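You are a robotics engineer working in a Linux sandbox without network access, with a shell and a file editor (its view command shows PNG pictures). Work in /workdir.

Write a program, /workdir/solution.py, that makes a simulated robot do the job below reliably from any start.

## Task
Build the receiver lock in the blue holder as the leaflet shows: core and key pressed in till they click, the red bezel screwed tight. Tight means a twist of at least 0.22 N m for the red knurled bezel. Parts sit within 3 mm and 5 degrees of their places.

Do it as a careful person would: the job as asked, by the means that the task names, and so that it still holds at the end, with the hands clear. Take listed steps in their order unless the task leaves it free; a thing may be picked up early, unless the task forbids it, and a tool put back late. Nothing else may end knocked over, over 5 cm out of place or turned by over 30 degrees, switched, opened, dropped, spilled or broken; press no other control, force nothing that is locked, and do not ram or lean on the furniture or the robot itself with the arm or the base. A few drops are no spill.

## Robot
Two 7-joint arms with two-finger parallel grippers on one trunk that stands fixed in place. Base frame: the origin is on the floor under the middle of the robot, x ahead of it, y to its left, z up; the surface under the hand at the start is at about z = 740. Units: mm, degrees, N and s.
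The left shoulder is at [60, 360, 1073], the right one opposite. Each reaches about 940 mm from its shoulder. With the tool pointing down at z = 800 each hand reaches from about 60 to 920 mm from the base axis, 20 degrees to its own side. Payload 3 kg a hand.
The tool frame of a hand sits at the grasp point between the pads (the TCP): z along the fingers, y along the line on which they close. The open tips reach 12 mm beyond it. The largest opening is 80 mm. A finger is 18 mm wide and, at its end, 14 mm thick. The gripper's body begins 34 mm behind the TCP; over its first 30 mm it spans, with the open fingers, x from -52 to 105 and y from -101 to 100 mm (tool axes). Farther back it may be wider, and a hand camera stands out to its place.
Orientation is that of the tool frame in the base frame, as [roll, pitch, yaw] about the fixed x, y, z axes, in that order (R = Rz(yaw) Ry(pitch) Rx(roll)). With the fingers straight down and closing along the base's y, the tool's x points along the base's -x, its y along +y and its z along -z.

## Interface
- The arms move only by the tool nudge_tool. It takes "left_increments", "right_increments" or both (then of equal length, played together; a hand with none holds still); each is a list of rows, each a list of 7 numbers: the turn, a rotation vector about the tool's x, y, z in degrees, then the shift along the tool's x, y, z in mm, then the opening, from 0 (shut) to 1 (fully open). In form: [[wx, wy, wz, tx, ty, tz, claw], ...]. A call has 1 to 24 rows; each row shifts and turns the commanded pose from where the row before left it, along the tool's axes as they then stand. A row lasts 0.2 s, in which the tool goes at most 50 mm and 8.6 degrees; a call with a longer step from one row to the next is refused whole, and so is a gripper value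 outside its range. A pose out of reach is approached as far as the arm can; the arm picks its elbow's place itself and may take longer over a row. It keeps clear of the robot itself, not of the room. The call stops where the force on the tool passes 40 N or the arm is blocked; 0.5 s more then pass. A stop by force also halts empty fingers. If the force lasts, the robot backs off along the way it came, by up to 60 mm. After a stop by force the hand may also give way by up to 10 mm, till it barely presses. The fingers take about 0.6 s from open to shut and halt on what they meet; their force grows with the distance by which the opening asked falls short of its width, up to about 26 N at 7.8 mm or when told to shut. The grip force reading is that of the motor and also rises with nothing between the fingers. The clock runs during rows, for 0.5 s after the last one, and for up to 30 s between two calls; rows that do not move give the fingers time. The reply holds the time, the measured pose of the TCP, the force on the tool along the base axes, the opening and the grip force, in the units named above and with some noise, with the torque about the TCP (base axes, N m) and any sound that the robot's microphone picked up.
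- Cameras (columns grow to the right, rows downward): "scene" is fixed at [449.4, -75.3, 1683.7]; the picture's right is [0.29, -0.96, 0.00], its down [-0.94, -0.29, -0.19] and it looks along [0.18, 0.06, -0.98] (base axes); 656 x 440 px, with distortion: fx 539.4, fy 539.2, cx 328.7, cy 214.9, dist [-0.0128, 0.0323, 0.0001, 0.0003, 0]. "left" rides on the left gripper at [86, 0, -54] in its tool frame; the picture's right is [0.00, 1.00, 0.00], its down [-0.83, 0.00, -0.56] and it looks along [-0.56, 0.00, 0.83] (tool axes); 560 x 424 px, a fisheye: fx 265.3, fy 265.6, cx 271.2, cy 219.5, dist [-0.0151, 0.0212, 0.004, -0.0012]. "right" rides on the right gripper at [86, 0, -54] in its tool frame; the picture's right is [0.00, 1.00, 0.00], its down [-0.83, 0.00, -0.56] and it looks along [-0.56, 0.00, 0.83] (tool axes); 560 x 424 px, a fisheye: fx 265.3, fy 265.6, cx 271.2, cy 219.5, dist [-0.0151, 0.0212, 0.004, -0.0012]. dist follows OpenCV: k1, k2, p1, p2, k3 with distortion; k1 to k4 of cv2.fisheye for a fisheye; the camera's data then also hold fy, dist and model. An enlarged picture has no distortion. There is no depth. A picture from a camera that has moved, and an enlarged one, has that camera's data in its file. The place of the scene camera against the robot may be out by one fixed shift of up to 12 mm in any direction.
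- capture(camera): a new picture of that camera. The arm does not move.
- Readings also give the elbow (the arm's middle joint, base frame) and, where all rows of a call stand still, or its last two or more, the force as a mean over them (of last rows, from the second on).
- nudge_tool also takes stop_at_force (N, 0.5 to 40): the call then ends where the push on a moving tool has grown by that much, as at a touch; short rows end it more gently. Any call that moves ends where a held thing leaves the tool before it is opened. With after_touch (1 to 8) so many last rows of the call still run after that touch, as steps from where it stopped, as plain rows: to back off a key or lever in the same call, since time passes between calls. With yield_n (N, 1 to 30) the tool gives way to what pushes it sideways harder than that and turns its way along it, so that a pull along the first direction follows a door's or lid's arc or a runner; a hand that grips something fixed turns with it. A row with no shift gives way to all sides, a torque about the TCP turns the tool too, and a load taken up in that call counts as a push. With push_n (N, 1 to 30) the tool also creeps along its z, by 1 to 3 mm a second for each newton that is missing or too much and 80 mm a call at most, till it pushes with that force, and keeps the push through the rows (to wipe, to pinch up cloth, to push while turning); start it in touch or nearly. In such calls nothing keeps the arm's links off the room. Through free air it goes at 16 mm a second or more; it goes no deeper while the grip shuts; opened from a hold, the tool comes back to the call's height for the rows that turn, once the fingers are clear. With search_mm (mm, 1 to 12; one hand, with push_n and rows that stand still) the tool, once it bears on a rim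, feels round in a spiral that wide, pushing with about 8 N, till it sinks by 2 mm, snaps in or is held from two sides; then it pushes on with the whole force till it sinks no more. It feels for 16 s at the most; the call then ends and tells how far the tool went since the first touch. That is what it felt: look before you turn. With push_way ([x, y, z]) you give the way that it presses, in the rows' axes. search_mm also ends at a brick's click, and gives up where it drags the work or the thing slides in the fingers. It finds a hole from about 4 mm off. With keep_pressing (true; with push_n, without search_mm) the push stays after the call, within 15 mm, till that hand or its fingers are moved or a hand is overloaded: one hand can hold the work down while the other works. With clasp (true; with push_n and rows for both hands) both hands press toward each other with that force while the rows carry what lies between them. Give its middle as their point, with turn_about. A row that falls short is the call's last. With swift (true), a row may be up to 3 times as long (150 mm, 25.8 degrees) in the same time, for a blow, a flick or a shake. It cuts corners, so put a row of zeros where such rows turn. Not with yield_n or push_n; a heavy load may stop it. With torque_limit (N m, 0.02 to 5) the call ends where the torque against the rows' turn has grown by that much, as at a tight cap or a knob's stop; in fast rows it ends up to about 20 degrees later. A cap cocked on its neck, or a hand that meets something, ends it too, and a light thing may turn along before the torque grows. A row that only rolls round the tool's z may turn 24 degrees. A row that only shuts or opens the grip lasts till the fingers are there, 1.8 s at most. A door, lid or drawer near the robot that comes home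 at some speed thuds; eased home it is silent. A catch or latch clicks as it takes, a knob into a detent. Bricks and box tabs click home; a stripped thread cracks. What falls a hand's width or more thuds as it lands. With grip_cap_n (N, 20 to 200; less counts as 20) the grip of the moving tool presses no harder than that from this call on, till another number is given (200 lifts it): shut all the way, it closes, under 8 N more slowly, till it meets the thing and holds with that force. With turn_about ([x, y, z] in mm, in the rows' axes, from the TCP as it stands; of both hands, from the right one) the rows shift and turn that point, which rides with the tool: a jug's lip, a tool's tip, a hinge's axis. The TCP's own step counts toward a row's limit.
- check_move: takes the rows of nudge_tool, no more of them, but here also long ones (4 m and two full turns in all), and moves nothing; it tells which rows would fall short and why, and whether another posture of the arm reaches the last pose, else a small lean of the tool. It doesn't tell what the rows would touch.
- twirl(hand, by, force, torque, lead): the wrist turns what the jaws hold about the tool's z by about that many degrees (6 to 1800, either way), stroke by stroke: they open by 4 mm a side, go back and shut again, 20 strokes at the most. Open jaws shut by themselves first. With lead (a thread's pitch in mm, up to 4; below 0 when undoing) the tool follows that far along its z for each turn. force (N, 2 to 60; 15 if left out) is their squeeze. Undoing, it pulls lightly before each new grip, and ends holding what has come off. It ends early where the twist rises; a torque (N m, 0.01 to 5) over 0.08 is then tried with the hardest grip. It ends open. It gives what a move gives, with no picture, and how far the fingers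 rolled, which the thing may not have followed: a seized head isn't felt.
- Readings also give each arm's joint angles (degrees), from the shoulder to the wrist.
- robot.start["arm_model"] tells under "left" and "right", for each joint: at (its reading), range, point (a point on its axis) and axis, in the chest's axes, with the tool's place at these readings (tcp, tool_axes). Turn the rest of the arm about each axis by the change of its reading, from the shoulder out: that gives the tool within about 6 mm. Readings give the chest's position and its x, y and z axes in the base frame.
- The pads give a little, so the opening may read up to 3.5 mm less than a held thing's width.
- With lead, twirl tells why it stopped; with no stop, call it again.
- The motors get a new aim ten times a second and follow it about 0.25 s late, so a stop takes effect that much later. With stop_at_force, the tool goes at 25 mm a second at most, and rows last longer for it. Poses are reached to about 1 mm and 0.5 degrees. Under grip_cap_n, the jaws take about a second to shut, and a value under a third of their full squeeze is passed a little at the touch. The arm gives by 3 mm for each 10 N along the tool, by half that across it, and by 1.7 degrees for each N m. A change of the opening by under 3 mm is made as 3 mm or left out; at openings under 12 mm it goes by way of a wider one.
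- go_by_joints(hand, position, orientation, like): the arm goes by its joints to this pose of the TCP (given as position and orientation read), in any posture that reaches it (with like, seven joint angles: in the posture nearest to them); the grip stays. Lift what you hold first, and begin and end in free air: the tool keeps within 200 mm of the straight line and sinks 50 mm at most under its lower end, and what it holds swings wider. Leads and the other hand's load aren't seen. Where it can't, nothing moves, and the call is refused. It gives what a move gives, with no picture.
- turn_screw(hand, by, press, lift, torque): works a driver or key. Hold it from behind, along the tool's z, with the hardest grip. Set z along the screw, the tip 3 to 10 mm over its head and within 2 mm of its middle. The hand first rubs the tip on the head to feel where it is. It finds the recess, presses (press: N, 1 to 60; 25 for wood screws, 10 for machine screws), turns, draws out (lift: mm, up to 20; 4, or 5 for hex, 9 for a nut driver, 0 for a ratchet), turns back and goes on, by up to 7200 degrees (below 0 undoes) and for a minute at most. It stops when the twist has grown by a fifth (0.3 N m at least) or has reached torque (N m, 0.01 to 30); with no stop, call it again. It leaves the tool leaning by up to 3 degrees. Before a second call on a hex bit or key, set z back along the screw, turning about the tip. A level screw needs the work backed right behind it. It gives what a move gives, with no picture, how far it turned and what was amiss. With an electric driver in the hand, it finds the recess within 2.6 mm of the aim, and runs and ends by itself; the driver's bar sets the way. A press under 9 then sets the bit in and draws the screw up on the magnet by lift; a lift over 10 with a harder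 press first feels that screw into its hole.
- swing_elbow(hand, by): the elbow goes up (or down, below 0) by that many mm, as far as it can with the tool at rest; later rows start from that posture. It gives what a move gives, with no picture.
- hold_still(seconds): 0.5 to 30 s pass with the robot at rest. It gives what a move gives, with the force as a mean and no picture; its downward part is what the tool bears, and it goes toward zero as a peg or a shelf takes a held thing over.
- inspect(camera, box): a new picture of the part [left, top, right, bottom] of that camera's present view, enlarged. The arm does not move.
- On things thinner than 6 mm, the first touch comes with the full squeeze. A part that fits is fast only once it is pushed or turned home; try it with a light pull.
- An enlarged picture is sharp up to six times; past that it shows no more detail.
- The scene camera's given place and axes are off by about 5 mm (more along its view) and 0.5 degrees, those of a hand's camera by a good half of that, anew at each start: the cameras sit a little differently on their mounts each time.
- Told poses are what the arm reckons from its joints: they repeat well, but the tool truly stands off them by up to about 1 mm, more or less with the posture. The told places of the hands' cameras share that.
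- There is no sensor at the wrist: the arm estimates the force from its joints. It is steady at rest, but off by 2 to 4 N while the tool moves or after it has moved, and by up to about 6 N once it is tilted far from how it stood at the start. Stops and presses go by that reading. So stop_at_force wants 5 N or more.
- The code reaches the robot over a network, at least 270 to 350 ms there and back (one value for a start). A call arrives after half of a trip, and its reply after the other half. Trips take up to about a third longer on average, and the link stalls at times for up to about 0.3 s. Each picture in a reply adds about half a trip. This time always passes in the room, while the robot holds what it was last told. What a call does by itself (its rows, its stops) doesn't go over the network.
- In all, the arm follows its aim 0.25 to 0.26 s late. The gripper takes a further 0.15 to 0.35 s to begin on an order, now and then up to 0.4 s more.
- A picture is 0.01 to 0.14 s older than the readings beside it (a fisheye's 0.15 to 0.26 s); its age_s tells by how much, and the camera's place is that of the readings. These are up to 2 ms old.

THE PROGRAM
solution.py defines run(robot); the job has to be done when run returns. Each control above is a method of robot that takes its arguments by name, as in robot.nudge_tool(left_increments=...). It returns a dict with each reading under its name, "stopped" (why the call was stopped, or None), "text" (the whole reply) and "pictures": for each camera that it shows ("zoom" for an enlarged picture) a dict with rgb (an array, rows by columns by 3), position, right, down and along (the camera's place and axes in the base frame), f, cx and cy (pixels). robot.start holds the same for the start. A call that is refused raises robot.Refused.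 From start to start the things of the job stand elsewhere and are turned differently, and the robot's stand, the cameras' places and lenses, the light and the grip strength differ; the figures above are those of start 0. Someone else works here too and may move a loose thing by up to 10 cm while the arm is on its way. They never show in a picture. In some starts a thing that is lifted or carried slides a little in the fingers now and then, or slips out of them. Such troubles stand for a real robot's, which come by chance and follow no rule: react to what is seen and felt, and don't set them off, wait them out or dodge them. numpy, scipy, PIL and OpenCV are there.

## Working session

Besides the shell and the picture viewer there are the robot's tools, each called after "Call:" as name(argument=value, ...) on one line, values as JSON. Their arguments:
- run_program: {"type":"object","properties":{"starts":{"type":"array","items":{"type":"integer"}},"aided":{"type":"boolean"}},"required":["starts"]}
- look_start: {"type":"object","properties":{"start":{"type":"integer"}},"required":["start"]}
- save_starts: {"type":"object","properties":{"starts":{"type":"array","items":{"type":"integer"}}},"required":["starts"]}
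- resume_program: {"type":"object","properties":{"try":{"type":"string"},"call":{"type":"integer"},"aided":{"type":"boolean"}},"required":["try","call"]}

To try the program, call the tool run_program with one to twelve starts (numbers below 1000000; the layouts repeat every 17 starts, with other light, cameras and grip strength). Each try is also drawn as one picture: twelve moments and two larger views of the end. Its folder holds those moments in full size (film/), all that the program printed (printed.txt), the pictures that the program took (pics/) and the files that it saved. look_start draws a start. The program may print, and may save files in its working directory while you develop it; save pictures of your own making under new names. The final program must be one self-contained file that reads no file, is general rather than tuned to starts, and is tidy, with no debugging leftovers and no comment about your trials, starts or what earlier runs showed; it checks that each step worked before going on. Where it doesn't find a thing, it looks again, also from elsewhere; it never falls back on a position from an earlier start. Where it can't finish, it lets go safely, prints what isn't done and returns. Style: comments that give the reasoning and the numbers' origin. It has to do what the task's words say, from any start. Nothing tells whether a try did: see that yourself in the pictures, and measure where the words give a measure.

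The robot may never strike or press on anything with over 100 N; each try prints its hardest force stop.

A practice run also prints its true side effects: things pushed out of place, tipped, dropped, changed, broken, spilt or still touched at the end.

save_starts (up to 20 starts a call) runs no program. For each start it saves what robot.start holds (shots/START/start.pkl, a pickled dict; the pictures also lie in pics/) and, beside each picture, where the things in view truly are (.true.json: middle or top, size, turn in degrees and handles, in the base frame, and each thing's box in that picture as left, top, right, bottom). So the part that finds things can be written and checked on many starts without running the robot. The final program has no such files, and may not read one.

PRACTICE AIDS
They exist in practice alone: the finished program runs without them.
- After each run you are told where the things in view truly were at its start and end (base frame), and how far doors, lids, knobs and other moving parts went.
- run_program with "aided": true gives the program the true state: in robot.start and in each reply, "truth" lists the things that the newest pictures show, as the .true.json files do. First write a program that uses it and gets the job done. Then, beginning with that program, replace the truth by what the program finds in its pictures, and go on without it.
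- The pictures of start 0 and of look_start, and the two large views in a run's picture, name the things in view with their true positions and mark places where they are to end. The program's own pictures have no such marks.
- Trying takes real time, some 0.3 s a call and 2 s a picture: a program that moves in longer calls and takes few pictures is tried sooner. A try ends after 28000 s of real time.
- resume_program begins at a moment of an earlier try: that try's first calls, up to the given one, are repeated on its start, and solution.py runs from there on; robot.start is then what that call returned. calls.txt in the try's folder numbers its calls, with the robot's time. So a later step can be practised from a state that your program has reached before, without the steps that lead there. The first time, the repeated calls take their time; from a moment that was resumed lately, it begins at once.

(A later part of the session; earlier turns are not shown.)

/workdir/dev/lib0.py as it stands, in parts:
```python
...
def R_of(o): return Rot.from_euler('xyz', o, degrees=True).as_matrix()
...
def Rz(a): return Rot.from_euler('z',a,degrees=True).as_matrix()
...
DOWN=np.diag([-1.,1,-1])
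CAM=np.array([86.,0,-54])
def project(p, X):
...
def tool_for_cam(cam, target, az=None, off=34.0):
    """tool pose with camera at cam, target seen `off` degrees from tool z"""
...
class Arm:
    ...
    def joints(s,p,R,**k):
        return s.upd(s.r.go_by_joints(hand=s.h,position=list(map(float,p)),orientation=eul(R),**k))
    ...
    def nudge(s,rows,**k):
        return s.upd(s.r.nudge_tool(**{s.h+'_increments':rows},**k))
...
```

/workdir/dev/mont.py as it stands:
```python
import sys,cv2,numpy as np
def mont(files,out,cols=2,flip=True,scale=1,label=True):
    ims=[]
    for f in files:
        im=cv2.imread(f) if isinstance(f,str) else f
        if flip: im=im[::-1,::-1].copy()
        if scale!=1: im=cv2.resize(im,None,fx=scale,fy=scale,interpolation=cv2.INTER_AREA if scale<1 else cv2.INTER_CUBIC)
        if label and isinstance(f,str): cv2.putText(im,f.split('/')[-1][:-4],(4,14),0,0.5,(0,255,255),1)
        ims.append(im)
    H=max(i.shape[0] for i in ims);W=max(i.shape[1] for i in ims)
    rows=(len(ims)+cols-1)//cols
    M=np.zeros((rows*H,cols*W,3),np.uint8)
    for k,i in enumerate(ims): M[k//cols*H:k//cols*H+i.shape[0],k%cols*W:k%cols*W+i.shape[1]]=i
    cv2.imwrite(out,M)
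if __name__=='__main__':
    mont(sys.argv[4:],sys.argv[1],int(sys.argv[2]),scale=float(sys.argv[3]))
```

View /workdir/pics/a.png

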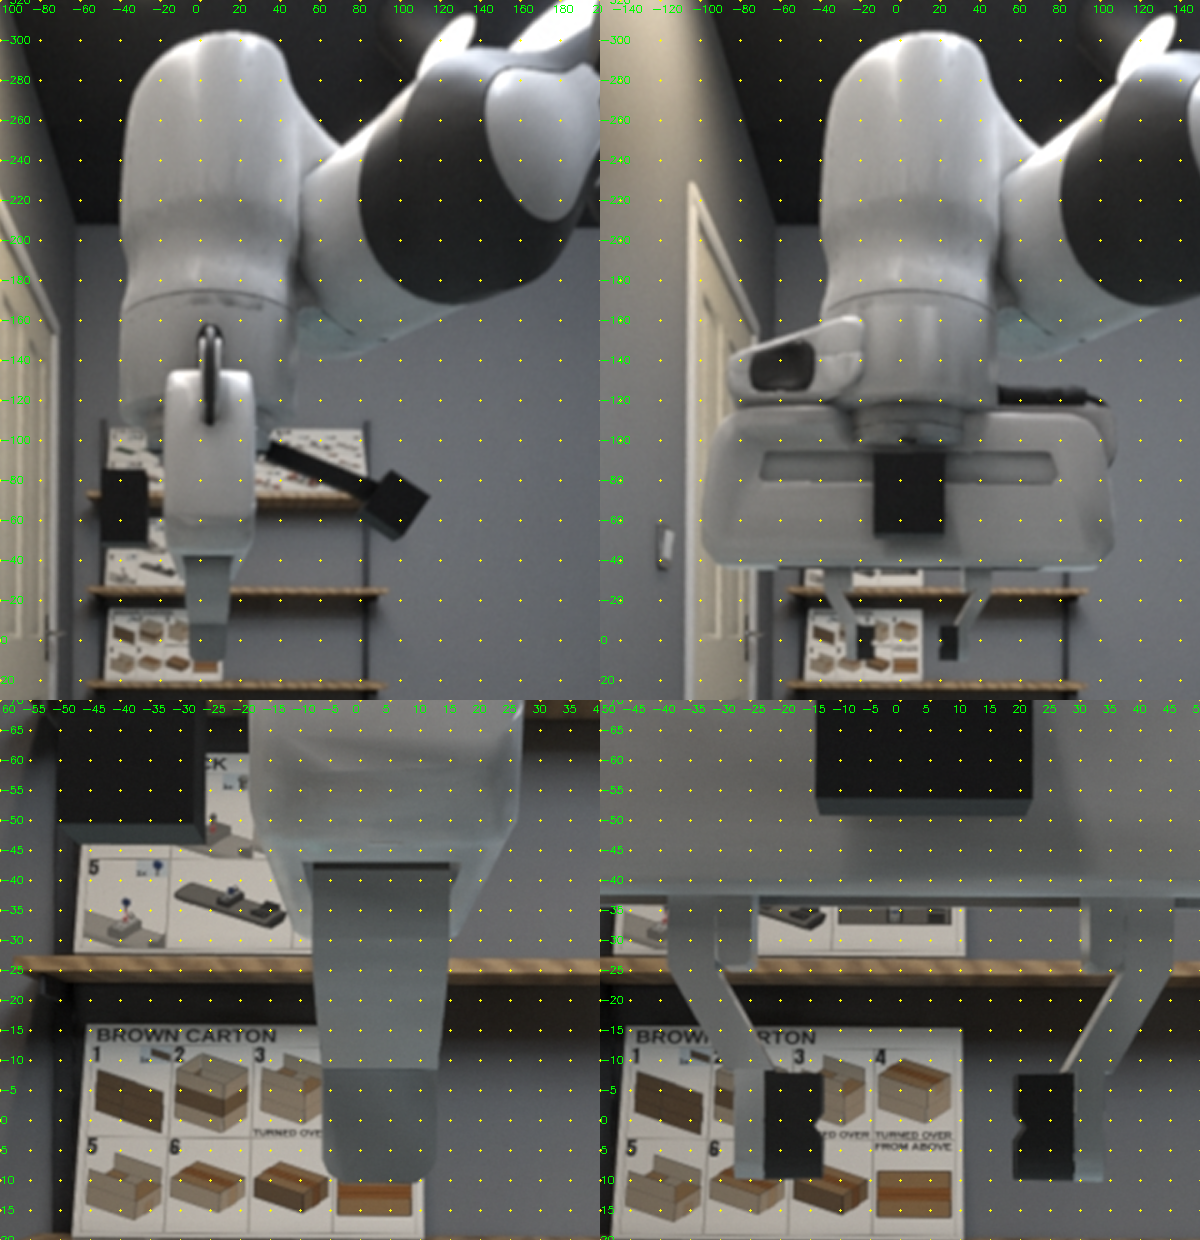

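```bash
cd /workdir; df -h . | tail -1
cat > dev/rec.py <<'EOF'
import pickle,os,copy,time
class Rec:
    """records every call and reply (without pixels) for offline work"""
    def __init__(s,robot):
        s._r=robot; s.start=robot.start; s.Refused=robot.Refused; s._f=open('log.pkl','wb'); s._put('start',{},robot.start); s.t0=time.time()
    def _put(s,n,k,o):
        import cv2
        if isinstance(o,dict):
            o=dict(o); o['pictures']={c:{**p,'rgb':cv2.imencode('.jpg',p['rgb'],[1,97,cv2.IMWRITE_JPEG_SAMPLING_FACTOR,cv2.IMWRITE_JPEG_SAMPLING_FACTOR_444])[1]} for c,p in o.get('pictures',{}).items()}
        pickle.dump((n,k,o),s._f); s._f.flush()
    def __getattr__(s,n):
        f=getattr(s._r,n)
        def g(**k):
            try: o=f(**k)
            except s.Refused as e: s._put(n,k,str(e)); raise
            s._put(n,k,o); return o
        return g
def load(d):
    import cv2
    out=[];f=open(os.path.join(d,'log.pkl'),'rb')
    while True:
        try: n,k,o=pickle.load(f)
        except EOFError: return out
        if isinstance(o,dict):
            for p in o['pictures'].values(): p['rgb']=cv2.imdecode(p['rgb'],1)
        out.append((n,k,o))
EOF
cat > solution.py <<'EOF'
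import sys,time; sys.path.insert(0,'/workdir/dev')
from lib0 import *
from rec import Rec
def run(robot):
    robot=Rec(robot)
    T={t['name'].split()[-1]:t for t in robot.start['truth']}
    L=Arm(robot,'left'); Rr=Arm(robot,'right')
    X=np.array(T['holder']['centre'])
    fish=robot.start['pictures']['left']
    def view(A,X,rad,az,el,dist,off=20):
        d=np.array([np.cos(np.radians(az))*np.cos(np.radians(el)),np.sin(np.radians(az))*np.cos(np.radians(el)),-np.sin(np.radians(el))])
        p,R=tool_for_cam(X-d*dist,X,az=az,off=off)
        try: A.joints(p,R,like=[0,20,0,110,0,60,0])
        except robot.Refused as e: print('refused',az,el,e); return
        robot.hold_still(seconds=0.5)
        c=dict(fish,position=A.p+A.R@CAM,right=A.R[:,1],down=A.R@[-.8269,0,-.5624],along=A.R@[-.5624,0,.8269])
        u,v=project(c,X); w=rad*265/dist
        robot.inspect(camera=A.h,box=[max(0,int(u-w)),max(0,int(v-w)),int(u+w),int(v+w)])
    for A,B in ((Rr,L),(L,Rr)):
        B.joints([450,450 if B is L else -450,1100],DOWN)
        for az,el,dist,off in [(0,89,260,20),(0,55,240,35),(0,40,220,50),(0,65,220,25),(80,55,240,35),(-80,55,240,35),(140,55,240,35),(-140,55,240,35),(40,45,240,20),(-40,45,240,20),(60,75,300,15),(-60,75,300,15)]:
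            view(A,X,100,az,el,dist,off)
        for g in (1,0.5,0.1):
            A.g=g; A.nudge([[0,0,0,0,0,0,g]]*3)
            w={1:135,.5:90,.1:55}[g]
            robot.inspect(camera=A.h,box=[271-w,320-w//2,271+w,320+w//2])
EOF
```

```text
/dev/vda        252G  1.6G   80G   2% /
```

Call:
run_program(starts=[6], aided=true)

```text
start 6: the program ran to its end; ended at 137 s after 84 calls; force stops 0; side effects: none; picture: runs/007_start6/film.png
truly, at the start (base frame, mm): blue lock holder middle [622.0, -81.0, 756.0], turned -17.0 degrees; chrome lock shell middle [580.0, 210.0, 779.0], turned 101.0 degrees; long steel pin middle [743.0, 212.0, 765.0], turned 2.0 degrees; dark plunger middle [619.0, 305.0, 759.0], turned 130.0 degrees; brass barrel middle [757.0, 98.0, 762.0], turned 18.0 degrees; rubber boot middle [691.0, 72.0, 758.0], turned -104.0 degrees; black faced core middle [727.0, 353.0, 748.0], turned 68.0 degrees; red knurled bezel middle [635.0, 129.0, 756.0], turned 10.0 degrees; orange key middle [601.0, 130.0, 775.0], turned -90.0 degrees; receiver parts board middle [665.0, 205.0, 752.0], turned -90.0 degrees
truly, at the end (base frame, mm): blue lock holder middle [622.0, -81.0, 756.0], turned -17.0 degrees; chrome lock shell middle [580.0, 210.0, 779.0], turned 101.0 degrees; long steel pin middle [743.0, 212.0, 765.0], turned 2.0 degrees; dark plunger middle [619.0, 305.0, 759.0], turned 130.0 degrees; brass barrel middle [757.0, 98.0, 762.0], turned 18.0 degrees; rubber boot middle [691.0, 72.0, 758.0], turned -104.0 degrees; black faced core middle [727.0, 353.0, 748.0], turned 68.0 degrees; red knurled bezel middle [635.0, 129.0, 756.0], turned 10.0 degrees; orange key middle [601.0, 130.0, 775.0], turned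 -90.0 degrees; receiver lock leaflet middle [917.0, -1.0, 873.0], turned -91.0 degrees; receiver parts board middle [665.0, 205.0, 752.0], turned -90.0 degrees; green t-shirt middle [613.0, -597.0, 781.0], its own corners (two of the hem, then the upper outer ends) [[744.0, -598.0, 743.0], [597.0, -621.0, 742.0], [709.0, -492.0, 741.0], [698.0, -664.0, 741.0]], the middle of its top edge [482.0, -571.0, 748.0], 13% lying open
refused 0 89 it found no way there; nothing moved
```

```bash
cd /workdir; python3 - <<'EOF'
import sys
sys.path.insert(0,'dev')
from lib0 import *
from rec import load
np.set_printoptions(precision=2,suppress=True)
L=load('runs/007_start6')
st=None
for n,k,o in L:
    if not isinstance(o,dict): continue
    if 'left_position' in o: st=o
    if n=='inspect':
        h=k['camera'];p=o['pictures']['zoom'];R=R_of(st[h+'_orientation'])
        C=np.stack([p['right'],p['down'],p['along']],1)
        C0=np.array([[0,1,0],[-.8269,0,-.5624],[-.5624,0,.8269]]).T
        d=R.T@(p['position']-st[h+'_position'])-CAM
        print(h,d,R@d,Rot.from_matrix(R.T@C@C0.T).as_rotvec(degrees=True),st[h+'_orientation'],st[h+'_joint angles'])
print(L[2][2]['text'])
EOF
```

```text
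right [0.64 1.12 0.05] [-0.63  1.12  0.15] [0.03 0.02 0.01] [-179.9, -18.9, -179.9] [19.1, 43.2, 4.6, 72.0, 4.0, 82.5, 21.7]
right [ 0.5   1.25 -0.15] [-0.51  1.25  0.15] [ 0.05  0.06 -0.05] [180.0, 0.1, -179.9] [27.2, 19.2, 1.5, 120.4, -0.9, 40.4, 29.2]
right [ 0.7   1.16 -0.45] [-0.71  1.16  0.45] [-0.04  0.06 -0.05] [-179.9, 0.1, -179.9] [30.7, 22.2, -0.5, 126.3, 0.2, 31.4, 30.0]
right [0.7  0.96 0.05] [-0.71  0.96 -0.05] [-0.04  0.04 -0.03] [-179.9, 0.1, -179.9] [27.7, 24.6, -1.1, 111.3, 0.5, 44.1, 26.3]
right [-0.68  0.62 -0.25] [-0.49  0.78  0.25] [-0.04  0.04 -0.01] [179.9, 0.1, -100.1] [-15.7, 27.7, 39.8, 115.7, -24.6, 45.2, -41.2]
right [ 1.38 -0.33  0.05] [-0.57  1.3  -0.05] [ 0.05  0.   -0.08] [179.8, 0.1, 100.2] [81.3, 47.5, -59.5, 102.9, 47.7, 58.8, 82.6]
right [-0.78 -0.63 -0.1 ] [-0.2   0.99  0.1 ] [-0.06 -0.05 -0.07] [179.9, -0.2, -40.0] [-36.7, 73.2, 81.8, 98.8, -74.5, 79.8, -80.6]
right [ 0.77 -0.96 -0.16] [-0.03  1.23  0.15] [ 0.03  0.04 -0.03] [179.8, 0.1, 39.9] [-26.9, 74.8, 81.2, 91.5, -75.0, 81.3, -157.6]
right [-0.32  1.15  0.31] [-0.42  1.15 -0.15] [-0.07  0.01 -0.03] [179.9, 24.8, -139.9] [34.0, 11.8, -5.3, 137.5, 42.2, 8.7, -51.7]
right [ 1.4   0.49 -0.26] [-0.74  1.26 -0.35] [-0.01  0.03 -0.04] [-180.0, 24.8, 140.0] [82.2, 28.2, -47.2, 120.2, -7.0, 35.3, 85.1]
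right [-0.79  1.11 -0.1 ] [-0.56  1.24  0.1 ] [ 0.03  0.02 -0.02] [-180.0, -0.2, -120.1] [5.4, 20.8, 23.7, 104.4, -10.0, 57.0, -26.6]
right [ 1.39  0.43 -0.15] [-0.32  1.42  0.15] [ 0.07 -0.02 -0.02] [180.0, 0.1, 120.1] [71.1, 27.2, -51.3, 105.3, 24.4, 59.2, 70.0]
right [ 1.3   0.38 -0.15] [-0.32  1.32  0.15] [ 0.07 -0.02 -0.02] [180.0, 0.1, 120.1] [71.1, 27.2, -51.3, 105.3, 24.4, 59.2, 70.0]
right [ 1.39  0.43 -0.15] [-0.32  1.42  0.15] [ 0.07 -0.02 -0.02] [180.0, 0.1, 120.1] [71.1, 27.2, -51.3, 105.3, 24.4, 59.2, 70.0]
right [ 1.3   0.38 -0.15] [-0.32  1.32  0.15] [ 0.07 -0.03 -0.01] [180.0, 0.1, 120.1] [71.1, 27.2, -51.3, 105.3, 24.4, 59.2, 70.0]
left [-0.3  0.1  0.1] [ 0.3  0.1 -0.1] [ 0.    0.04 -0.03] [180.0, 0.0, 180.0] [38.7, 33.0, 2.4, 97.7, -1.7, 49.3, 41.9]
left [-0.3  0.4  0.1] [ 0.3  0.4 -0.1] [ 0.01  0.03 -0.02] [180.0, 0.0, 180.0] [41.8, 34.9, 0.9, 103.9, -0.7, 41.2, 43.0]
left [-0.4  0.4  0.1] [ 0.4  0.4 -0.1] [ 0.02  0.03 -0.03] [180.0, 0.0, 180.0] [38.1, 38.6, 0.4, 87.5, -0.3, 53.9, 38.6]
left [-0.6  -0.39  0.  ] [ 0.49  0.52 -0.  ] [-0.04  0.03 -0.01] [-180.0, 0.0, -99.9] [79.5, 64.8, -61.9, 73.3, 56.5, 73.4, 97.7]
left [ 0.47  0.7  -0.25] [0.61 0.58 0.25] [ 0.06  0.01 -0.04] [179.8, -0.1, 99.8] [9.8, 37.4, 29.9, 96.4, -22.7, 52.3, -31.5]
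left [ 0.31 -0.6  -0.1 ] [0.62 0.26 0.1 ] [-0.03  0.02 -0.01] [-180.0, 0.0, -39.9] [5.6, 69.5, 62.6, 62.5, -58.5, 77.2, -160.5]
left [ 0.64 -0.03  0.05] [ 0.47  0.43 -0.05] [ 0.04 -0.01 -0.05] [179.8, 0.1, 39.9] [-5.8, 62.0, 60.9, 78.4, -54.6, 70.8, -81.1]
left [-0.33 -0.09  0.04] [0.3  0.13 0.1 ] [-0.05  0.01 -0.  ] [-180.0, 25.0, -140.1] [79.7, 44.5, -38.9, 90.5, 1.4, 52.0, 88.8]
left [ 0.34  0.59 -0.27] [0.05 0.73 0.1 ] [-0.01  0.05 -0.04] [-179.9, 25.0, 140.2] [8.2, 25.3, 27.0, 121.9, -35.0, 12.5, 23.4]
left [-0.49 -0.13  0.  ] [0.36 0.36 0.  ] [-0.03  0.01 -0.06] [179.8, 0.2, -120.1] [77.1, 49.3, -58.2, 79.6, 41.8, 74.2, 76.6]
left [ 0.16  0.47 -0.1 ] [0.33 0.38 0.1 ] [ 0.05 -0.02 -0.01] [179.8, 0.2, 119.9] [31.1, 35.6, 9.8, 79.3, -6.3, 65.3, -18.5]
left [ 0.16  0.47 -0.1 ] [0.33 0.38 0.1 ] [ 0.05 -0.02 -0.  ] [179.8, 0.2, 119.9] [31.1, 35.6, 9.8, 79.3, -6.3, 65.3, -18.5]
left [0.16 0.47 0.  ] [0.33 0.38 0.  ] [ 0.05 -0.02 -0.  ] [179.8, 0.2, 119.9] [31.1, 35.6, 9.8, 79.3, -6.3, 65.3, -18.5]
left [0.16 0.47 0.  ] [0.33 0.38 0.  ] [ 0.05 -0.02 -0.  ] [179.8, 0.2, 119.9] [31.1, 35.6, 9.8, 79.3, -6.3, 65.3, -18.5]
time_s: 3.8
left_position: [450.2, 450.2, 1099.9]
left_orientation: [180.0, 0.0, 180.0]
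left_wrist_force: [2.1, -0.6, -0.4]
left_ft_torque: [0.02, 0.11, 0.13]
left_opening: 80.0
left_grip_force: 0.1
left_joint angles: [-15.8, -27.2, 2.5, 141.8, 1.3, 65.4, -14.1]
left_elbow: [-7.8, 337.0, 1392.1]
right_position: [681.2, -80.7, 936.7]
right_orientation: [-179.8, -19.0, -179.9]
right_wrist_force: [-0.6, -3.5, 1.3]
right_ft_torque: [0.44, -0.04, -0.02]
right_opening: 80.0
right_grip_force: 0.0
right_joint angles: [19.1, 43.3, 4.6, 71.9, 4.0, 82.6, 21.7]
right_elbow: [318.9, -263.0, 1246.9]
chest position: [0.2, 0.1, 1073.1]
chest axes: [[1.0, 0.0001, 0.0], [-0.0001, 1.0, 0.0], [0.0, 0.0, 1.0]]
```

```bash
cd /workdir; cat > dev/meas.py <<'EOF'
import sys; sys.path.insert(0,'/workdir/dev')
from lib0 import *
def rect(p,O,ex,ey,xr,yr,s,step=5):
    """picture rectified onto a plane with a dot grid; ey up"""
    a=np.arange(xr[0],xr[1],1/s);b=np.arange(yr[1],yr[0],-1/s)
    A,B=np.meshgrid(a,b);Q=np.array(O)+A[...,None]*np.array(ex)+B[...,None]*np.array(ey)
    uv=project(p,Q).astype(np.float32)
    im=cv2.remap(p['rgb'][...,::-1].copy(),uv[...,0],uv[...,1],cv2.INTER_CUBIC)
    im=(255*(im/255.)**0.7).astype(np.uint8)
    for v in range(-400,400,step):
        x=int(round((v-xr[0])*s));y=int(round((yr[1]-v)*s))
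        for w in range(-400,400,step):
            cv2.circle(im,(x,int(round((yr[1]-w)*s))),1,(0,0,255),-1)
        cv2.putText(im,str(v),(x-8,12),0,0.33,(0,255,0),1);cv2.putText(im,str(v),(0,y+3),0,0.33,(0,255,0),1)
    return im
EOF
python3 - <<'EOF'
import sys
sys.path.insert(0,'dev')
from meas import *
from rec import load
L=load('runs/007_start6')
P=[o['pictures']['zoom'] for n,k,o in L if n=='inspect']
R=Rz(-17);O=np.array([622,-81,740.])
a=rect(P[0],O+[0,0,12],R[:,0],R[:,1],(-110,110),(-50,50),6)
p=pickle.load(open('runs/005_start12/holder_54_40.pkl','rb'));R=Rz(-36);O=np.array([625,-143,740.])
b=rect(p,O+R@[0,-21,0],R[:,0],R[:,2],(-110,110),(-5,45),6)
p=pickle.load(open('runs/005_start12/holder_-36_40.pkl','rb'))
c=rect(p,O+R@[-2,0,0],-R[:,1],R[:,2],(-55,55),(-5,45),6)
d=rect(p,O+R@[-84,0,0],-R[:,1],R[:,2],(-55,55),(-5,45),6)
cv2.imwrite('pics/a.png',np.vstack([a,b,np.hstack([c,d])]))
EOF
```

```text
(no output)
```

View /workdir/pics/a.png

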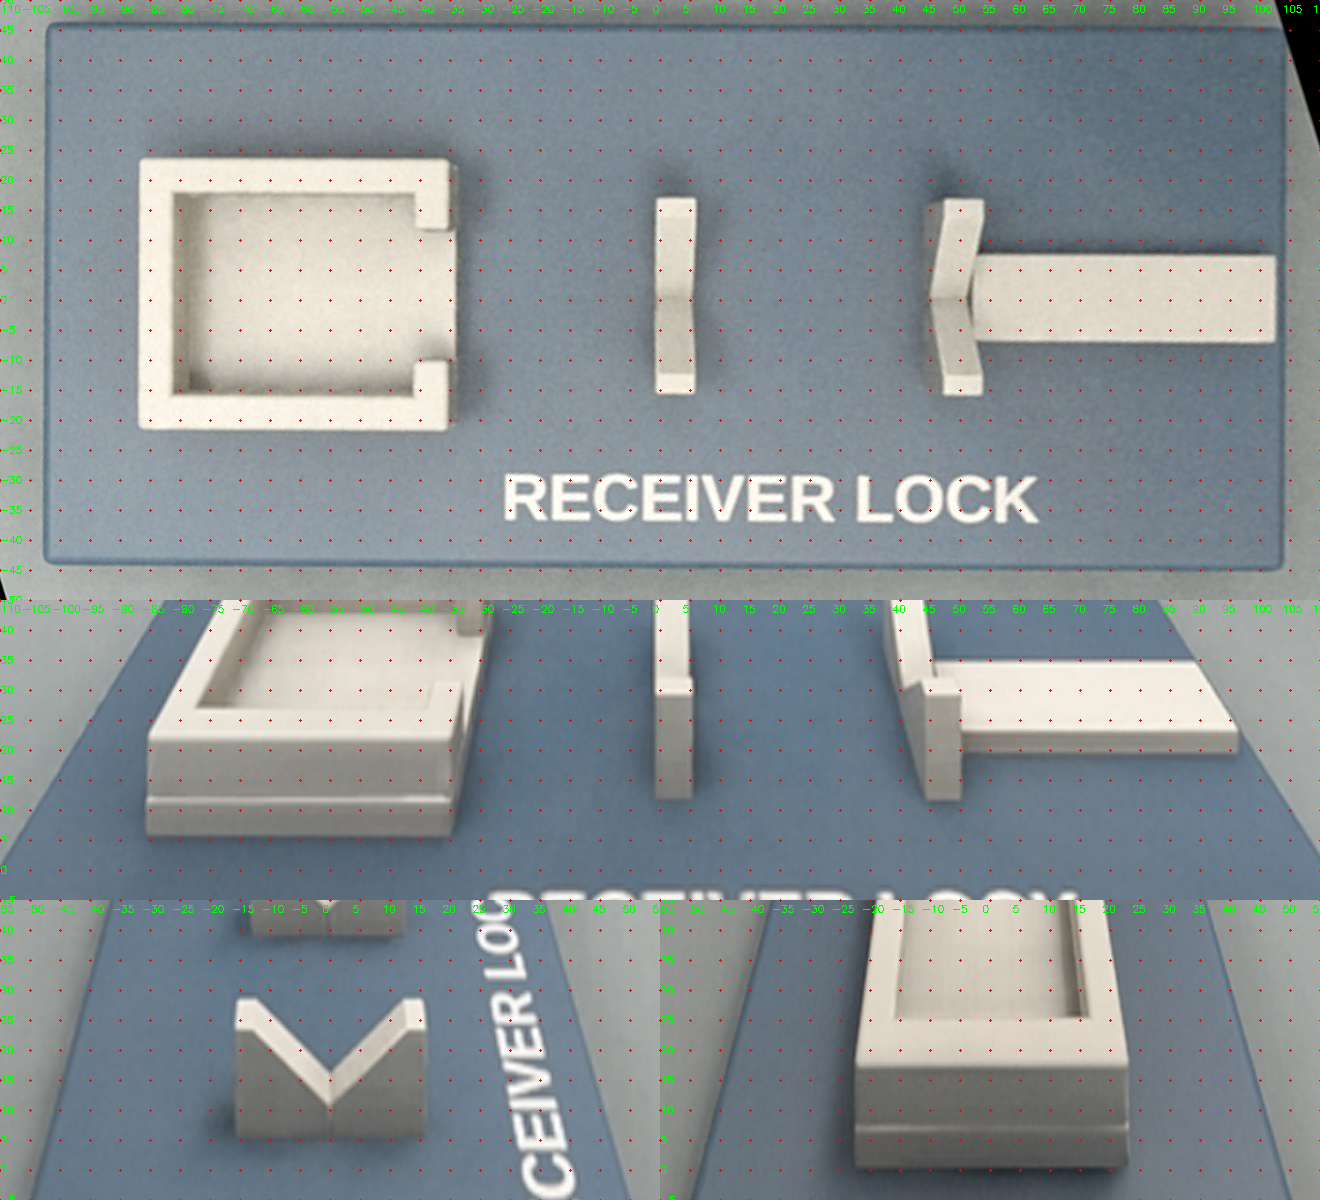

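```bash
cd /workdir; cat > dev/p1_geometry.py <<'EOF'
import math
from functools import cached_property

import cv2
import numpy as np
from scipy.ndimage import map_coordinates
from scipy.spatial.transform import Rotation

# ----------------------------------------------------------------------------
# Poses: 4 x 4 matrices, in mm and degrees
# ----------------------------------------------------------------------------

X, Y, Z = np.eye(3)


def unit(v):
    v = np.asarray(v, float)
    return v / (np.linalg.norm(v, axis=-1, keepdims=True) + 1e-12)


def shift(x=0.0, y=0.0, z=0.0):
    pose = np.eye(4)
    pose[:3, 3] = x, y, z
    return pose


def turn(axis, degrees):
    pose = np.eye(4)
    pose[:3, :3] = cv2.Rodrigues(np.radians(degrees) * np.asarray(axis, float))[0]
    return pose


def frame(x, y, z, origin=(0, 0, 0)):
    pose = np.eye(4)
    pose[:3] = np.stack([x, y, z, origin], axis=1)
    return pose


def inverse(pose):
    back = np.eye(4)
    back[:3, :3] = pose[:3, :3].T
    back[:3, 3] = -pose[:3, :3].T @ pose[:3, 3]
    return back


def apply(pose, points):
    return np.asarray(points, float) @ pose[:3, :3].T + pose[:3, 3]


def turn_of(pose):
    """The pose's rotation vector, in degrees."""
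    return Rotation.from_matrix(pose[:3, :3]).as_rotvec(degrees=True)


def angle_between(a, b):
    return math.degrees(math.acos(np.clip(unit(a) @ unit(b), -1, 1)))


def heading(v):
    return math.degrees(math.atan2(v[1], v[0]))


def wrap(degrees, period=360.0):
    return (degrees + period / 2) % period - period / 2


def about(point, motion):
    """The motion, made about a point instead of the origin."""
    return shift(*point) @ motion @ shift(*-np.asarray(point, float))


def twist(step):
    """The motion for six numbers: a rotation vector in radians and a shift."""
    return shift(*step[3:]) @ turn(step[:3], math.degrees(1))


# ----------------------------------------------------------------------------
# Shapes: they give edges to match in pictures and distances to keep clear of
# ----------------------------------------------------------------------------

CONVEX, CONCAVE, SMOOTH, ALWAYS = range(4)


def rectangle(x0, x1, y0, y1, radius=0.0):
    if not radius:
        return [(x0, y0), (x1, y0), (x1, y1), (x0, y1)]
    centres = rectangle(x0 + radius, x1 - radius, y0 + radius, y1 - radius)
    return [(x + radius * math.cos(a), y + radius * math.sin(a))
            for k, (x, y) in enumerate(centres)
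            for a in np.radians(180 + 90 * k + np.linspace(0, 90, 5))]


def stations(length, spacing):
    """Fractions of a length, about one spacing apart and clear of its ends."""
    count = max(1, round(length / spacing))
    return (np.arange(count) + 0.5) / count


class Solid:
    """An anticlockwise outline, drawn out over a span of z or, with no span, turned about z.

    A cut is taken away from the other solids of its shape.
    """

    def __init__(self, outline, span=None, pose=np.eye(4), cut=False, colour=None):
        self.outline, self.span = np.array(outline, float), span
        self.pose, self.cut, self.colour = pose, cut, colour
        self.sides = np.roll(self.outline, -1, axis=0) - self.outline
        self.normals = unit(self.sides[:, ::-1] * [1, -1])
        (x0, y0), (x1, y1) = self.outline.min(axis=0), self.outline.max(axis=0)
        limits = ((x0, x1), (y0, y1), span) if span else ((-x1, x1), (-x1, x1), (y0, y1))
        corners = apply(pose, np.stack(np.meshgrid(*limits), axis=-1).reshape(-1, 3))
        self.low, self.high = corners.min(axis=0), corners.max(axis=0)

    @cached_property
    def table(self):
        """Signed distance to the outline on a grid that reaches 15 mm beyond it."""
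        low, high = self.outline.min(axis=0) - 15, self.outline.max(axis=0) + 15
        cell = max(0.2, (high - low).max() / 250)
        grid = np.stack(np.meshgrid(*[np.arange(a, b, cell) for a, b in zip(low, high)],
                                    indexing="ij"), axis=-1)
        nearest, inside = np.full(grid.shape[:2], 1e9), np.zeros(grid.shape[:2], bool)
        for start, side in zip(self.outline, self.sides):
            offset = grid - start
            if side[1]:
                part = offset[..., 1] / side[1]
                within = (offset[..., 1] >= 0) != (offset[..., 1] >= side[1])
                inside ^= within & (offset[..., 0] < part * side[0])
            if self.span or start[0] or side[0]:  # the axis of a turned solid is no surface
                foot = np.clip(offset @ side / (side @ side), 0, 1)[..., None] * side
                nearest = np.minimum(nearest, np.linalg.norm(offset - foot, axis=-1))
        return low, cell, np.where(inside, -nearest, nearest)

    def distance(self, points):
        local = apply(inverse(self.pose), points).T
        flat = local[:2] if self.span else np.stack([np.hypot(local[0], local[1]), local[2]])
        low, cell, table = self.table
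        index = (flat - low[:, None]) / cell
        held = np.clip(index, 0, np.array(table.shape)[:, None] - 1)
        distance = map_coordinates(table, held, order=1) + cell * np.hypot(*(index - held))
        if not self.span:
            return distance
        ends = np.maximum(self.span[0] - local[2], local[2] - self.span[1])
        return np.where((distance > 0) & (ends > 0), np.hypot(distance, ends),
                        np.maximum(distance, ends))

    def edges(self, spacing):
        """Rows of point, direction, the normals of the two faces that meet there, and kind."""
        rows = []
        for k, (corner, side) in enumerate(zip(self.outline, self.sides)):
            before, after = self.normals[k - 1], self.normals[k]
            kind = CONVEX if before @ side > 0 else CONCAVE
            kind = CONCAVE if kind == CONVEX else CONVEX
            if self.span:
                z0, z1 = self.span
                kind = SMOOTH if before @ after > 0.9 else kind
                for s in stations(z1 - z0, spacing):
                    rows.append([*corner, z0 + s * (z1 - z0), *Z, *before, 0, *after, 0, kind])
                for s in stations(np.linalg.norm(side), spacing):
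                    for z, face in ((z0, -Z), (z1, Z)):
                        rows.append([*(corner + s * side), z, *unit(side), 0, *after, 0, *face,
                                     CONVEX])
            elif corner[0] > 0:
                for a in 2 * np.pi * stations(2 * np.pi * corner[0], spacing):
                    c, s = math.cos(a), math.sin(a)
                    rows.append([v for r, z in (corner,) for v in (r * c, r * s, z)] + [-s, c, 0]
                                + [v for r, z in (before, after) for v in (r * c, r * s, z)]
                                + [kind])
        rows = np.array(rows)
        rows[:, :12] = (rows[:, :12].reshape(-1, 3) @ self.pose[:3, :3].T).reshape(-1, 12)
        rows[:, :3] += self.pose[:3, 3]
        if self.cut:
            rows[:, 12] = ALWAYS
        return rows

    def meridian(self, spacing):
        """Rows of point, direction and normal along the outline."""
        return np.array([[*(corner + s * side), *unit(side), *normal]
                         for corner, side, normal in zip(self.outline, self.sides, self.normals)
                         for s in stations(np.linalg.norm(side), spacing)])

    def skin(self, spacing):
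        """Points spread over the surface, corners included."""
        rim = np.vstack([self.outline, self.meridian(spacing)[:, :2]])
        if self.span:
            levels = np.linspace(*self.span, 2 + int((self.span[1] - self.span[0]) / spacing))
            grid = np.stack(np.meshgrid(*[a + (b - a) * stations(b - a, spacing) for a, b in
                                          zip(rim.min(axis=0), rim.max(axis=0))]), axis=-1)
            points = [(*p, z) for p in rim for z in levels]
            points += [(*p, z) for p in grid.reshape(-1, 2) for z in self.span]
        else:
            points = [(r * math.cos(a), r * math.sin(a), z) for r, z in rim
                      for a in 2 * np.pi * stations(2 * np.pi * r, spacing)]
        points = apply(self.pose, points)
        return points[np.abs(self.distance(points)) < 0.05 * spacing + 0.1]


def block(x0, x1, y0, y1, z0, z1, radius=0.0, **more):
    return Solid(rectangle(x0, x1, y0, y1, radius), (z0, z1), **more)


class Shape:
    """Solids less cuts. The spacing is that of the edge points and sets the detail."""

    def __init__(self, solids, spacing=0.8):
        self.solids, self.spacing = solids, spacing
        self.low = np.min([s.low for s in solids if not s.cut], axis=0)
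        self.high = np.max([s.high for s in solids if not s.cut], axis=0)
        self.middle = (self.low + self.high) / 2
        self.radius = np.linalg.norm(self.high - self.low) / 2

    def distance(self, points):
        distance = np.min([s.distance(points) for s in self.solids if not s.cut], axis=0)
        for solid in self.solids:
            if solid.cut:
                distance = np.maximum(distance, -solid.distance(points))
        return distance

    def on_surface(self, points):
        return np.abs(self.distance(points)) < 0.3

    @cached_property
    def skin(self):
        points = np.vstack([s.skin(2.5 * self.spacing) for s in self.solids if not s.cut])
        return points[self.on_surface(points)]

    @cached_property
    def creases(self):
        rows = np.vstack([s.edges(self.spacing) for s in self.solids])
        points = rows[:, :3]
        # Where two solids join flush, or a cut runs out into the air, nothing is to be seen:
        # there the distance is the same on both sides of the line, across it and in depth.
        across = [rows[:, 6:9], rows[:, 9:12]]
        bend = sum(self.distance(points + 0.7 * n) + self.distance(points - 0.7 * n)
                   - 2 * self.distance(points) for n in across)
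        sharp = (np.abs(bend) > 0.08) | (rows[:, 12] == SMOOTH)
        return rows[self.on_surface(points) & sharp]

    @cached_property
    def flanks(self):
        """The outer faces of the turned solids, whose contours depend on the viewpoint."""
        rows = [s.meridian(self.spacing) for s in self.solids if not s.span and not s.cut]
        rows = np.vstack(rows) if rows else np.zeros((0, 6))
        return rows[rows[:, 4] > 0.1]

    @cached_property
    def voxels(self):
        """What is solid, shrunk so far that a grazing line of sight passes."""
        cell = 0.4 * self.spacing
        solid = np.zeros(np.ceil((self.high - self.low) / cell).astype(int) + 1, bool)
        for part in sorted(self.solids, key=lambda s: s.cut):
            first = np.maximum((part.low - self.low) / cell - 1, 0).astype(int)
            last = np.minimum((part.high - self.low) / cell + 2, solid.shape).astype(int)
            box = tuple(slice(a, b) for a, b in zip(first, last))
            depth = -part.distance(np.mgrid[box].reshape(3, -1).T * cell + self.low)
            depth = depth.reshape(last - first)
            if part.cut:
                solid[box] &= depth < -0.8 * cell
            else:
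                solid[box] |= depth > 0.8 * cell
        return cell, solid

    def hides(self, points, eye):
        """Whether this shape lies between each point and the eye."""
        rays = unit(eye - points) + 1e-9
        a, b = (self.low - points) / rays, (self.high - points) / rays
        enter = np.maximum(np.minimum(a, b).max(axis=1), 0)
        leave = np.maximum(a, b).min(axis=1)
        hidden, crossing = np.zeros(len(points), bool), enter < leave
        if crossing.any():
            cell, solid = self.voxels
            enter, leave = enter[crossing, None], leave[crossing, None]
            count = min(60, 2 + int((leave - enter).max() / self.spacing))
            along = enter + (leave - enter) * stations(count, 1) ** 1.3
            samples = points[crossing, None] + along[..., None] * rays[crossing, None]
            index = np.rint((samples - self.low) / cell).astype(int)
            hidden[crossing] = solid[index[..., 0], index[..., 1], index[..., 2]].any(axis=1)
        return hidden

    def edges_from(self, eye):
        """Points and directions of the edges and contours that show from there."""
        rows = self.creases
        sight = eye - rows[:, :3]
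        facing = sum((sight * rows[:, k:k + 3]).sum(axis=1) > 0 for k in (6, 9))
        shown = np.choose(rows[:, 12].astype(int), [facing > 0, facing == 2, facing == 1, True])
        found = [rows[shown, :6]]
        r, z, dr, dz, nr, nz = self.flanks.T
        cosine = (r - nz * (eye[2] - z) / nr) / max(math.hypot(eye[0], eye[1]), 1e-6)
        for side in (-1, 1):
            a = math.atan2(eye[1], eye[0]) + side * np.arccos(np.clip(cosine, -1, 1))
            c, s = np.cos(a), np.sin(a)
            found.append(np.stack([r * c, r * s, z, dr * c, dr * s, dz], 1)[np.abs(cosine) < 1])
        found = np.vstack(found)
        found = found[~self.hides(found[:, :3], eye)]
        return found[:, :3], found[:, 3:]
EOF
cat > dev/p3_vision.py <<'EOF'
# ----------------------------------------------------------------------------
# Pictures, and fitting a shape's edges to them
# ----------------------------------------------------------------------------


def camera_pose(picture):
    axes = frame(picture["right"], picture["down"], picture["along"], picture["position"])
    axes[:3, :3] = Rotation.from_matrix(axes[:3, :3]).as_matrix()
    return axes


def pixels(lens, local):
    """Where points, given in the camera's axes, appear in its picture."""
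    x, y, z = np.moveaxis(np.asarray(local, float), -1, 0)
    if lens.get("model") == "fisheye":
        r = np.hypot(x, y) + 1e-9
        angle = np.arctan2(r, z)
        scale = angle * np.polyval([*lens["dist"][::-1], 1], angle ** 2) / r
    else:
        scale = 1 / np.maximum(z, 1e-3)
    return np.stack([lens["cx"] + lens["f"] * x * scale,
                     lens["cy"] + lens.get("fy", lens["f"]) * y * scale], axis=-1)


def sample(image, places, outside=0):
    places = np.clip(places, -1e4, 1e4).astype(np.float32)
    return cv2.remap(image, places[..., 0], places[..., 1], cv2.INTER_LINEAR,
                     borderValue=(outside,) * 3)


def gradient_tensor(image, blur):
    """Products of the colour gradient (xx, xy, yy), in units of what counts as an edge."""
    smooth = cv2.GaussianBlur(image.astype(np.float32), (0, 0), blur)
    gx, gy = (cv2.Sobel(smooth, cv2.CV_32F, k, 1 - k, scale=0.125) for k in (1, 0))
    tensor = np.stack([(a * b).mean(axis=2) for a, b in ((gx, gx), (gx, gy), (gy, gy))], axis=2)
    grain = math.sqrt(np.median(tensor[..., 0] + tensor[..., 2]))
    # A step of 4 % of the brightness counts, so that dark things get their due.
    level = 1.5 * grain + 0.04 * (smooth.mean(axis=2, keepdims=True) + 15) / (2.5 * blur)
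    return tensor / level ** 2


def edge_strength(tensor, normals):
    """0 to 1 for an edge across the normal; edges over 30 degrees askew count nothing."""
    nx, ny = normals[..., 0], normals[..., 1]
    across = tensor[..., 0] * nx * nx + 2 * tensor[..., 1] * nx * ny + tensor[..., 2] * ny * ny
    return np.maximum(4 * across - 3 * (tensor[..., 0] + tensor[..., 2]), 0)


class View:
    """A picture, the pose of its camera, and the (shape, pose) pairs that may hide things."""

    def __init__(self, picture, pose, screens=()):
        self.lens, self.rgb, self.pose, self.screens = picture, picture["rgb"], pose, list(screens)
        self.tensors = {}

    @property
    def eye(self):
        return self.pose[:3, 3]

    def project(self, points):
        return pixels(self.lens, apply(inverse(self.pose), points))

    def shows(self, points, screens=()):
        height, width = self.rgb.shape[:2]
        u, v = self.project(points).T
        shown = (u > 3) & (v > 3) & (u < width - 4) & (v < height - 4)
        for shape, pose in [*self.screens, *screens]:
            back = inverse(pose)
            shown[shown] = ~shape.hides(apply(back, points[shown]), apply(back, self.eye))
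        return shown

    def edges_of(self, shape, pose, screens=()):
        """The shape's edge points and directions, in its own frame, that this picture shows."""
        points, directions = shape.edges_from(apply(inverse(pose), self.eye))
        shown = self.shows(apply(pose, points), screens)
        return points[shown], directions[shown]

    def match(self, points, directions, reach):
        """For each edge point: the way across it, how far off (mm) an edge lies, how clearly."""
        sight = points - self.eye
        ways = np.cross(directions, unit(sight))
        seen_length = np.linalg.norm(ways, axis=1)
        ways = unit(ways)
        places = self.project(points)
        tangents = unit(self.project(points + directions) - places)
        normals = tangents[:, ::-1] * [1, -1]
        gain = ((self.project(points + ways) - places) * normals).sum(axis=1)  # pixels a mm
        stride = 2 ** max(0, math.ceil(math.log2(reach * np.median(np.abs(gain)) / 9)))
        if stride not in self.tensors:
            self.tensors[stride] = gradient_tensor(self.rgb, 0.4 + 0.7 * stride)
        offsets = stride * np.arange(-12.0, 13.0)
        tensor = sample(self.tensors[stride], places[:, None] + offsets[:, None] * normals[:, None])
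        power = np.sqrt(edge_strength(tensor, normals[:, None]))
        left, middle, right = power[:, :-2], power[:, 1:-1], power[:, 2:]
        peaks = (middle > left) & (middle >= right)
        fraction = 0.5 * (right - left) / np.where(peaks, 2 * middle - left - right, 1e9)
        gaps = (offsets[1:-1] + stride * fraction) / np.where(gain, gain, 1e-9)[:, None]
        merit = peaks * middle ** 2 / (middle ** 2 + 1) * np.exp(-(gaps / reach) ** 2)
        best = np.arange(len(points)), merit.argmax(axis=1)
        return ways, gaps[best], merit[best], seen_length


class Fit:
    """A pose with its evidence: the share of the edges found, and their length in mm."""

    def __init__(self, pose, share=0.0, length=0.0, weight=None, slips=()):
        self.pose, self.share, self.length = pose, share, length
        self.weight, self.slips = weight, slips

    @property
    def score(self):
        # Clutter alone matches about a third of any edges; only what is above that counts.
        return (self.share - 0.35) * self.length


def fit_shape(shape, pose, views, reach=2.0, finest=0.25, trust=(20.0, 10.0), axes=np.eye(3),
              slip=0.4, screens=()):
    """Move the pose till the shape's edges lie on the pictures' edges.

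    The search narrows from reach to finest (mm). trust says how far the given pose may be
    out, in degrees and mm, each as one number or as one for each of the axes. Every view may
    slip by about so many mm, since the arm's true place is off by that, differently each time.
    """
    first, count = pose, len(views)
    spread = np.concatenate([np.radians(np.broadcast_to(trust[0], 3)),
                             np.broadcast_to(trust[1], 3)])
    to_axes = np.kron(np.eye(2), axes.T) / spread[:, None]
    slips = np.zeros((count, 3))
    rounds = max(1, math.ceil(math.log(reach / finest) / math.log(1.5)) + 1)
    for k, width in enumerate([*np.geomspace(reach, finest, rounds), finest, finest]):
        if k % 3 == 0:
            shown = [view.edges_of(shape, pose, screens) for view in views]
        middle = apply(pose, shape.middle)
        blocks, gaps, merits, lengths = [], [], [], []
        for n, (view, (points, directions)) in enumerate(zip(views, shown)):
            if len(points) < 5:
                continue
            points = apply(pose, points)
            ways, gap, merit, length = view.match(points + slips[n], directions @ pose[:3, :3].T,
                                                  width)
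            rows = np.zeros((len(points), 6 + 3 * count))
            rows[:, :3], rows[:, 3:6] = np.cross(points - middle, ways), ways
            rows[:, 6 + 3 * n:9 + 3 * n] = ways
            blocks.append(rows), gaps.append(gap), merits.append(merit), lengths.append(length)
        if not blocks:
            return Fit(first)
        rows, gaps = np.vstack(blocks), np.concatenate(gaps)
        merits, lengths = np.concatenate(merits), np.concatenate(lengths)
        drift = np.concatenate([np.radians(turn_of(pose @ inverse(first))),
                                middle - apply(first, shape.middle)])
        prior = np.eye(6 + 3 * count) / slip ** 2
        prior[:6, :6] = to_axes.T @ to_axes
        pull = -prior @ np.concatenate([drift, slips.ravel()])
        step = np.zeros(len(prior))
        for _ in range(3):
            misfit = (gaps - rows @ step) / (0.5 * width)
            weights = merits * lengths / (1 + misfit ** 2) / width ** 2
            weight = rows.T @ (rows * weights[:, None])
            step = np.linalg.solve(weight + prior, rows.T @ (weights * gaps) + pull)
        pose = about(middle, twist(step[:6])) @ pose
        slips += step[6:].reshape(count, 3)
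    return Fit(pose, merits @ lengths / lengths.sum(), shape.spacing * lengths.sum(),
               weight[:6, :6], slips)
EOF
cat > dev/models_dev.py <<'EOF'
import sys; sys.path.insert(0,'/workdir/dev')
exec(open('/workdir/dev/p1_geometry.py').read()); exec(open('/workdir/dev/p3_vision.py').read())
ACROSS=frame(Y,Z,X)
def holder(p):
    c=p['c']
    def vee(x): return Solid([(-p['vw'],p['h']),(p['vw'],p['h']),(p['vw'],p['vt']),(p['vi'],p['vt']),(0,p['vb']),(-p['vi'],p['vt']),(-p['vw'],p['vt'])],(x-p['vd'],x+p['vd']),ACROSS)
    a,b,A,B,g=p['a'],p['b'],p['A'],p['B'],p['g']
    return Shape([block(-p['L'],p['L'],-p['W'],p['W'],0,p['h'],1.5),block(c-A,c+A,-B,B,p['h'],p['fl']),
      Solid([(c+A,g),(c+A,B),(c-A,B),(c-A,-B),(c+A,-B),(c+A,-g),(c+a,-g),(c+a,-b),(c-a,-b),(c-a,b),(c+a,b),(c+a,g)],(p['fl'],p['top'])),
      vee(p['v1']),vee(p['v2']),block(p['v2']+p['vd'],p['r1'],-p['rw'],p['rw'],p['h'],p['rt'])],1.5)
HP=dict(L=102.5,W=45,h=14,c=-57.5,a=19,b=16,A=24,B=21,g=10.5,fl=20,top=30,v1=2.5,v2=47.5,vd=3,vw=15,vi=12.5,vt=32,vb=19.5,r1=100.5,rw=7,rt=18)
def overlay(view,items,s=1,slip=0,gamma=0.7):
    im=(255*(view.rgb[...,::-1]/255.)**gamma).astype(np.uint8)
    im=cv2.resize(im,None,fx=s,fy=s,interpolation=cv2.INTER_CUBIC)
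    for sh,pose in items:
        P,T=view.edges_of(sh,pose,[i for i in items if i[0] is not sh])
        for u in view.project(apply(pose,P)+slip):
            u=(u+.5)*s-.5; cv2.circle(im,(int(u[0]*16),int(u[1]*16)),12,(0,255,0),-1,cv2.LINE_AA,4)
    return im
def fit_dims(build,par,free,obs,rounds=4,width=(0.8,0.5,0.3,0.25,0.25,0.25),trust=(20,10),slip=0.4):
    """obs: list of [pose,views]; alternates pose fits with a joint step over the dimensions"""
    par=dict(par)
    for it in range(rounds):
        sh=build(par); w=width[min(it,len(width)-1)]
        sh2={k:build({**par,k:par[k]+0.05}) for k in free}
        H=np.eye(len(free))/1.0**2; g=np.zeros(len(free)); shares=[]
        for o in obs:
            f=fit_shape(sh,o[0],o[1],reach=max(w,1.0),finest=w,trust=trust,slip=slip); o[0]=f.pose; shares.append(f.share)
            n=len(o[1]); Js=[];rs=[];ws=[]
            for i,v in enumerate(o[1]):
                P,T=v.edges_of(sh,f.pose); W=apply(f.pose,P)
                ways,gap,mer,ln=v.match(W+f.slips[i],T@f.pose[:3,:3].T,w)
                J=np.zeros((len(P),len(free)+6+3*n)); wl=ways@f.pose[:3,:3]
                from scipy.spatial import cKDTree
                eye=apply(inverse(f.pose),v.eye)
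                def alle(s):
                    out=[s_.edges(sh.spacing)[:,:6] for s_ in s.solids]
                    r,z,dr,dz,nr,nz=s.flanks.T
                    cosine=(r-nz*(eye[2]-z)/nr)/max(math.hypot(eye[0],eye[1]),1e-6)
                    for side in (-1,1):
                        a=math.atan2(eye[1],eye[0])+side*np.arccos(np.clip(cosine,-1,1)); c,s_=np.cos(a),np.sin(a)
                        out.append(np.stack([r*c,r*s_,z,dr*c,dr*s_,dz],1))
                    return np.vstack(out)
                for j,k in enumerate(free):
                    s=sh2[k]
                    if not hasattr(s,'cache'): s.cache=np.vstack([s_.edges(sh.spacing)[:,:6] for s_ in s.solids])
                    out=[s.cache]
                    r,z,dr,dz,nr,nz=s.flanks.T
                    cosine=(r-nz*(eye[2]-z)/nr)/max(math.hypot(eye[0],eye[1]),1e-6)
                    for side in (-1,1):
                        a=math.atan2(eye[1],eye[0])+side*np.arccos(np.clip(cosine,-1,1)); c,s_=np.cos(a),np.sin(a)
                        out.append(np.stack([r*c,r*s_,z,dr*c,dr*s_,dz],1))
                    E=np.vstack(out); _,ix=cKDTree(np.hstack([E[:,:3],3*E[:,3:]])).query(np.hstack([P,3*T]))
                    d=E[ix,:3]-P; tm=unit(E[ix,3:]+T); d-=tm*(d*tm).sum(1,keepdims=True)
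                    J[:,j]=np.clip((d*wl).sum(1)/0.05,-1.5,1.5)
                m=len(free); J[:,m:m+3]=np.cross(W-apply(f.pose,sh.middle),ways); J[:,m+3:m+6]=ways; J[:,m+6+3*i:m+9+3*i]=ways
                Js.append(J);rs.append(gap);ws.append(mer*ln/(1+(gap/(0.7*w))**2)/w**2)
            J=np.vstack(Js);r=np.concatenate(rs);ww=np.concatenate(ws)
            A=J.T@(J*ww[:,None]);b=J.T@(ww*r);m=len(free)
            A[m:,m:]+=np.diag([10]*3+[1/np.max(trust[1])**2]*3+[1/slip**2]*(3*n)); b[m+6:]-=f.slips.ravel()/slip**2
            K=A[:m,m:]@np.linalg.inv(A[m:,m:]); H+=A[:m,:m]-K@A[m:,:m]; g+=b[:m]-K@b[m:]
        d=np.linalg.solve(H,g)
        for k,x in zip(free,d): par[k]=round(float(par[k]+np.clip(1.3*x,-1,1)),2)
        print(it,np.round(np.mean(shares),3),{k:par[k] for k in free})
    return par
EOF
cat > dev/t1.py <<'EOF'
from models_dev import *
from rec import load
from mont import mont
import time
L=load('runs/007_start6')
V=[View(o['pictures']['zoom'],camera_pose(o['pictures']['zoom'])) for n,k,o in L if n=='inspect']
V=V[:12]+V[15:26]
t=time.time();sh=holder(HP);sh.voxels;sh.creases;print(time.time()-t)
p0=shift(622,-81,740)@turn(Z,-17)
obs=[]
t=time.time()
for v in V:
    f=fit_shape(sh,p0,[v],reach=4,finest=0.5,trust=(0.5,3)); obs.append([f.pose,[v]])
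print(time.time()-t)
par=fit_dims(holder,HP,[k for k in HP if k not in('L','h')],obs[::2],rounds=5,width=(1.2,0.8,0.6,0.5,0.5))
sh=holder(par)
ims=[]
for o in obs:
    f=fit_shape(sh,o[0],o[1],reach=2,finest=0.5,slip=0.01);print(np.round(f.pose[:3,3],2),np.round(turn_of(f.pose),2),round(f.share,2))
    ims.append(overlay(o[1][0],[(sh,f.pose)],1.5))
mont([ims[0],ims[4]],'pics/a.png')
EOF
PYTHONPATH=dev python3 dev/t1.py
```

```text
Traceback (most recent call last):
  File "/workdir/dev/t1.py", line 1, in <module>
    from models_dev import *
  File "/workdir/dev/models_dev.py", line 2, in <module>
    exec(open('/workdir/dev/p1_geometry.py').read()); exec(open('/workdir/dev/p3_vision.py').read())
    ~~~~^^^^^^^^^^^^^^^^^^^^^^^^^^^^^^^^^^^^^^^^^^^^
  File "<string>", line 4, in <module>
ModuleNotFoundError: No module named 'cv2'
```

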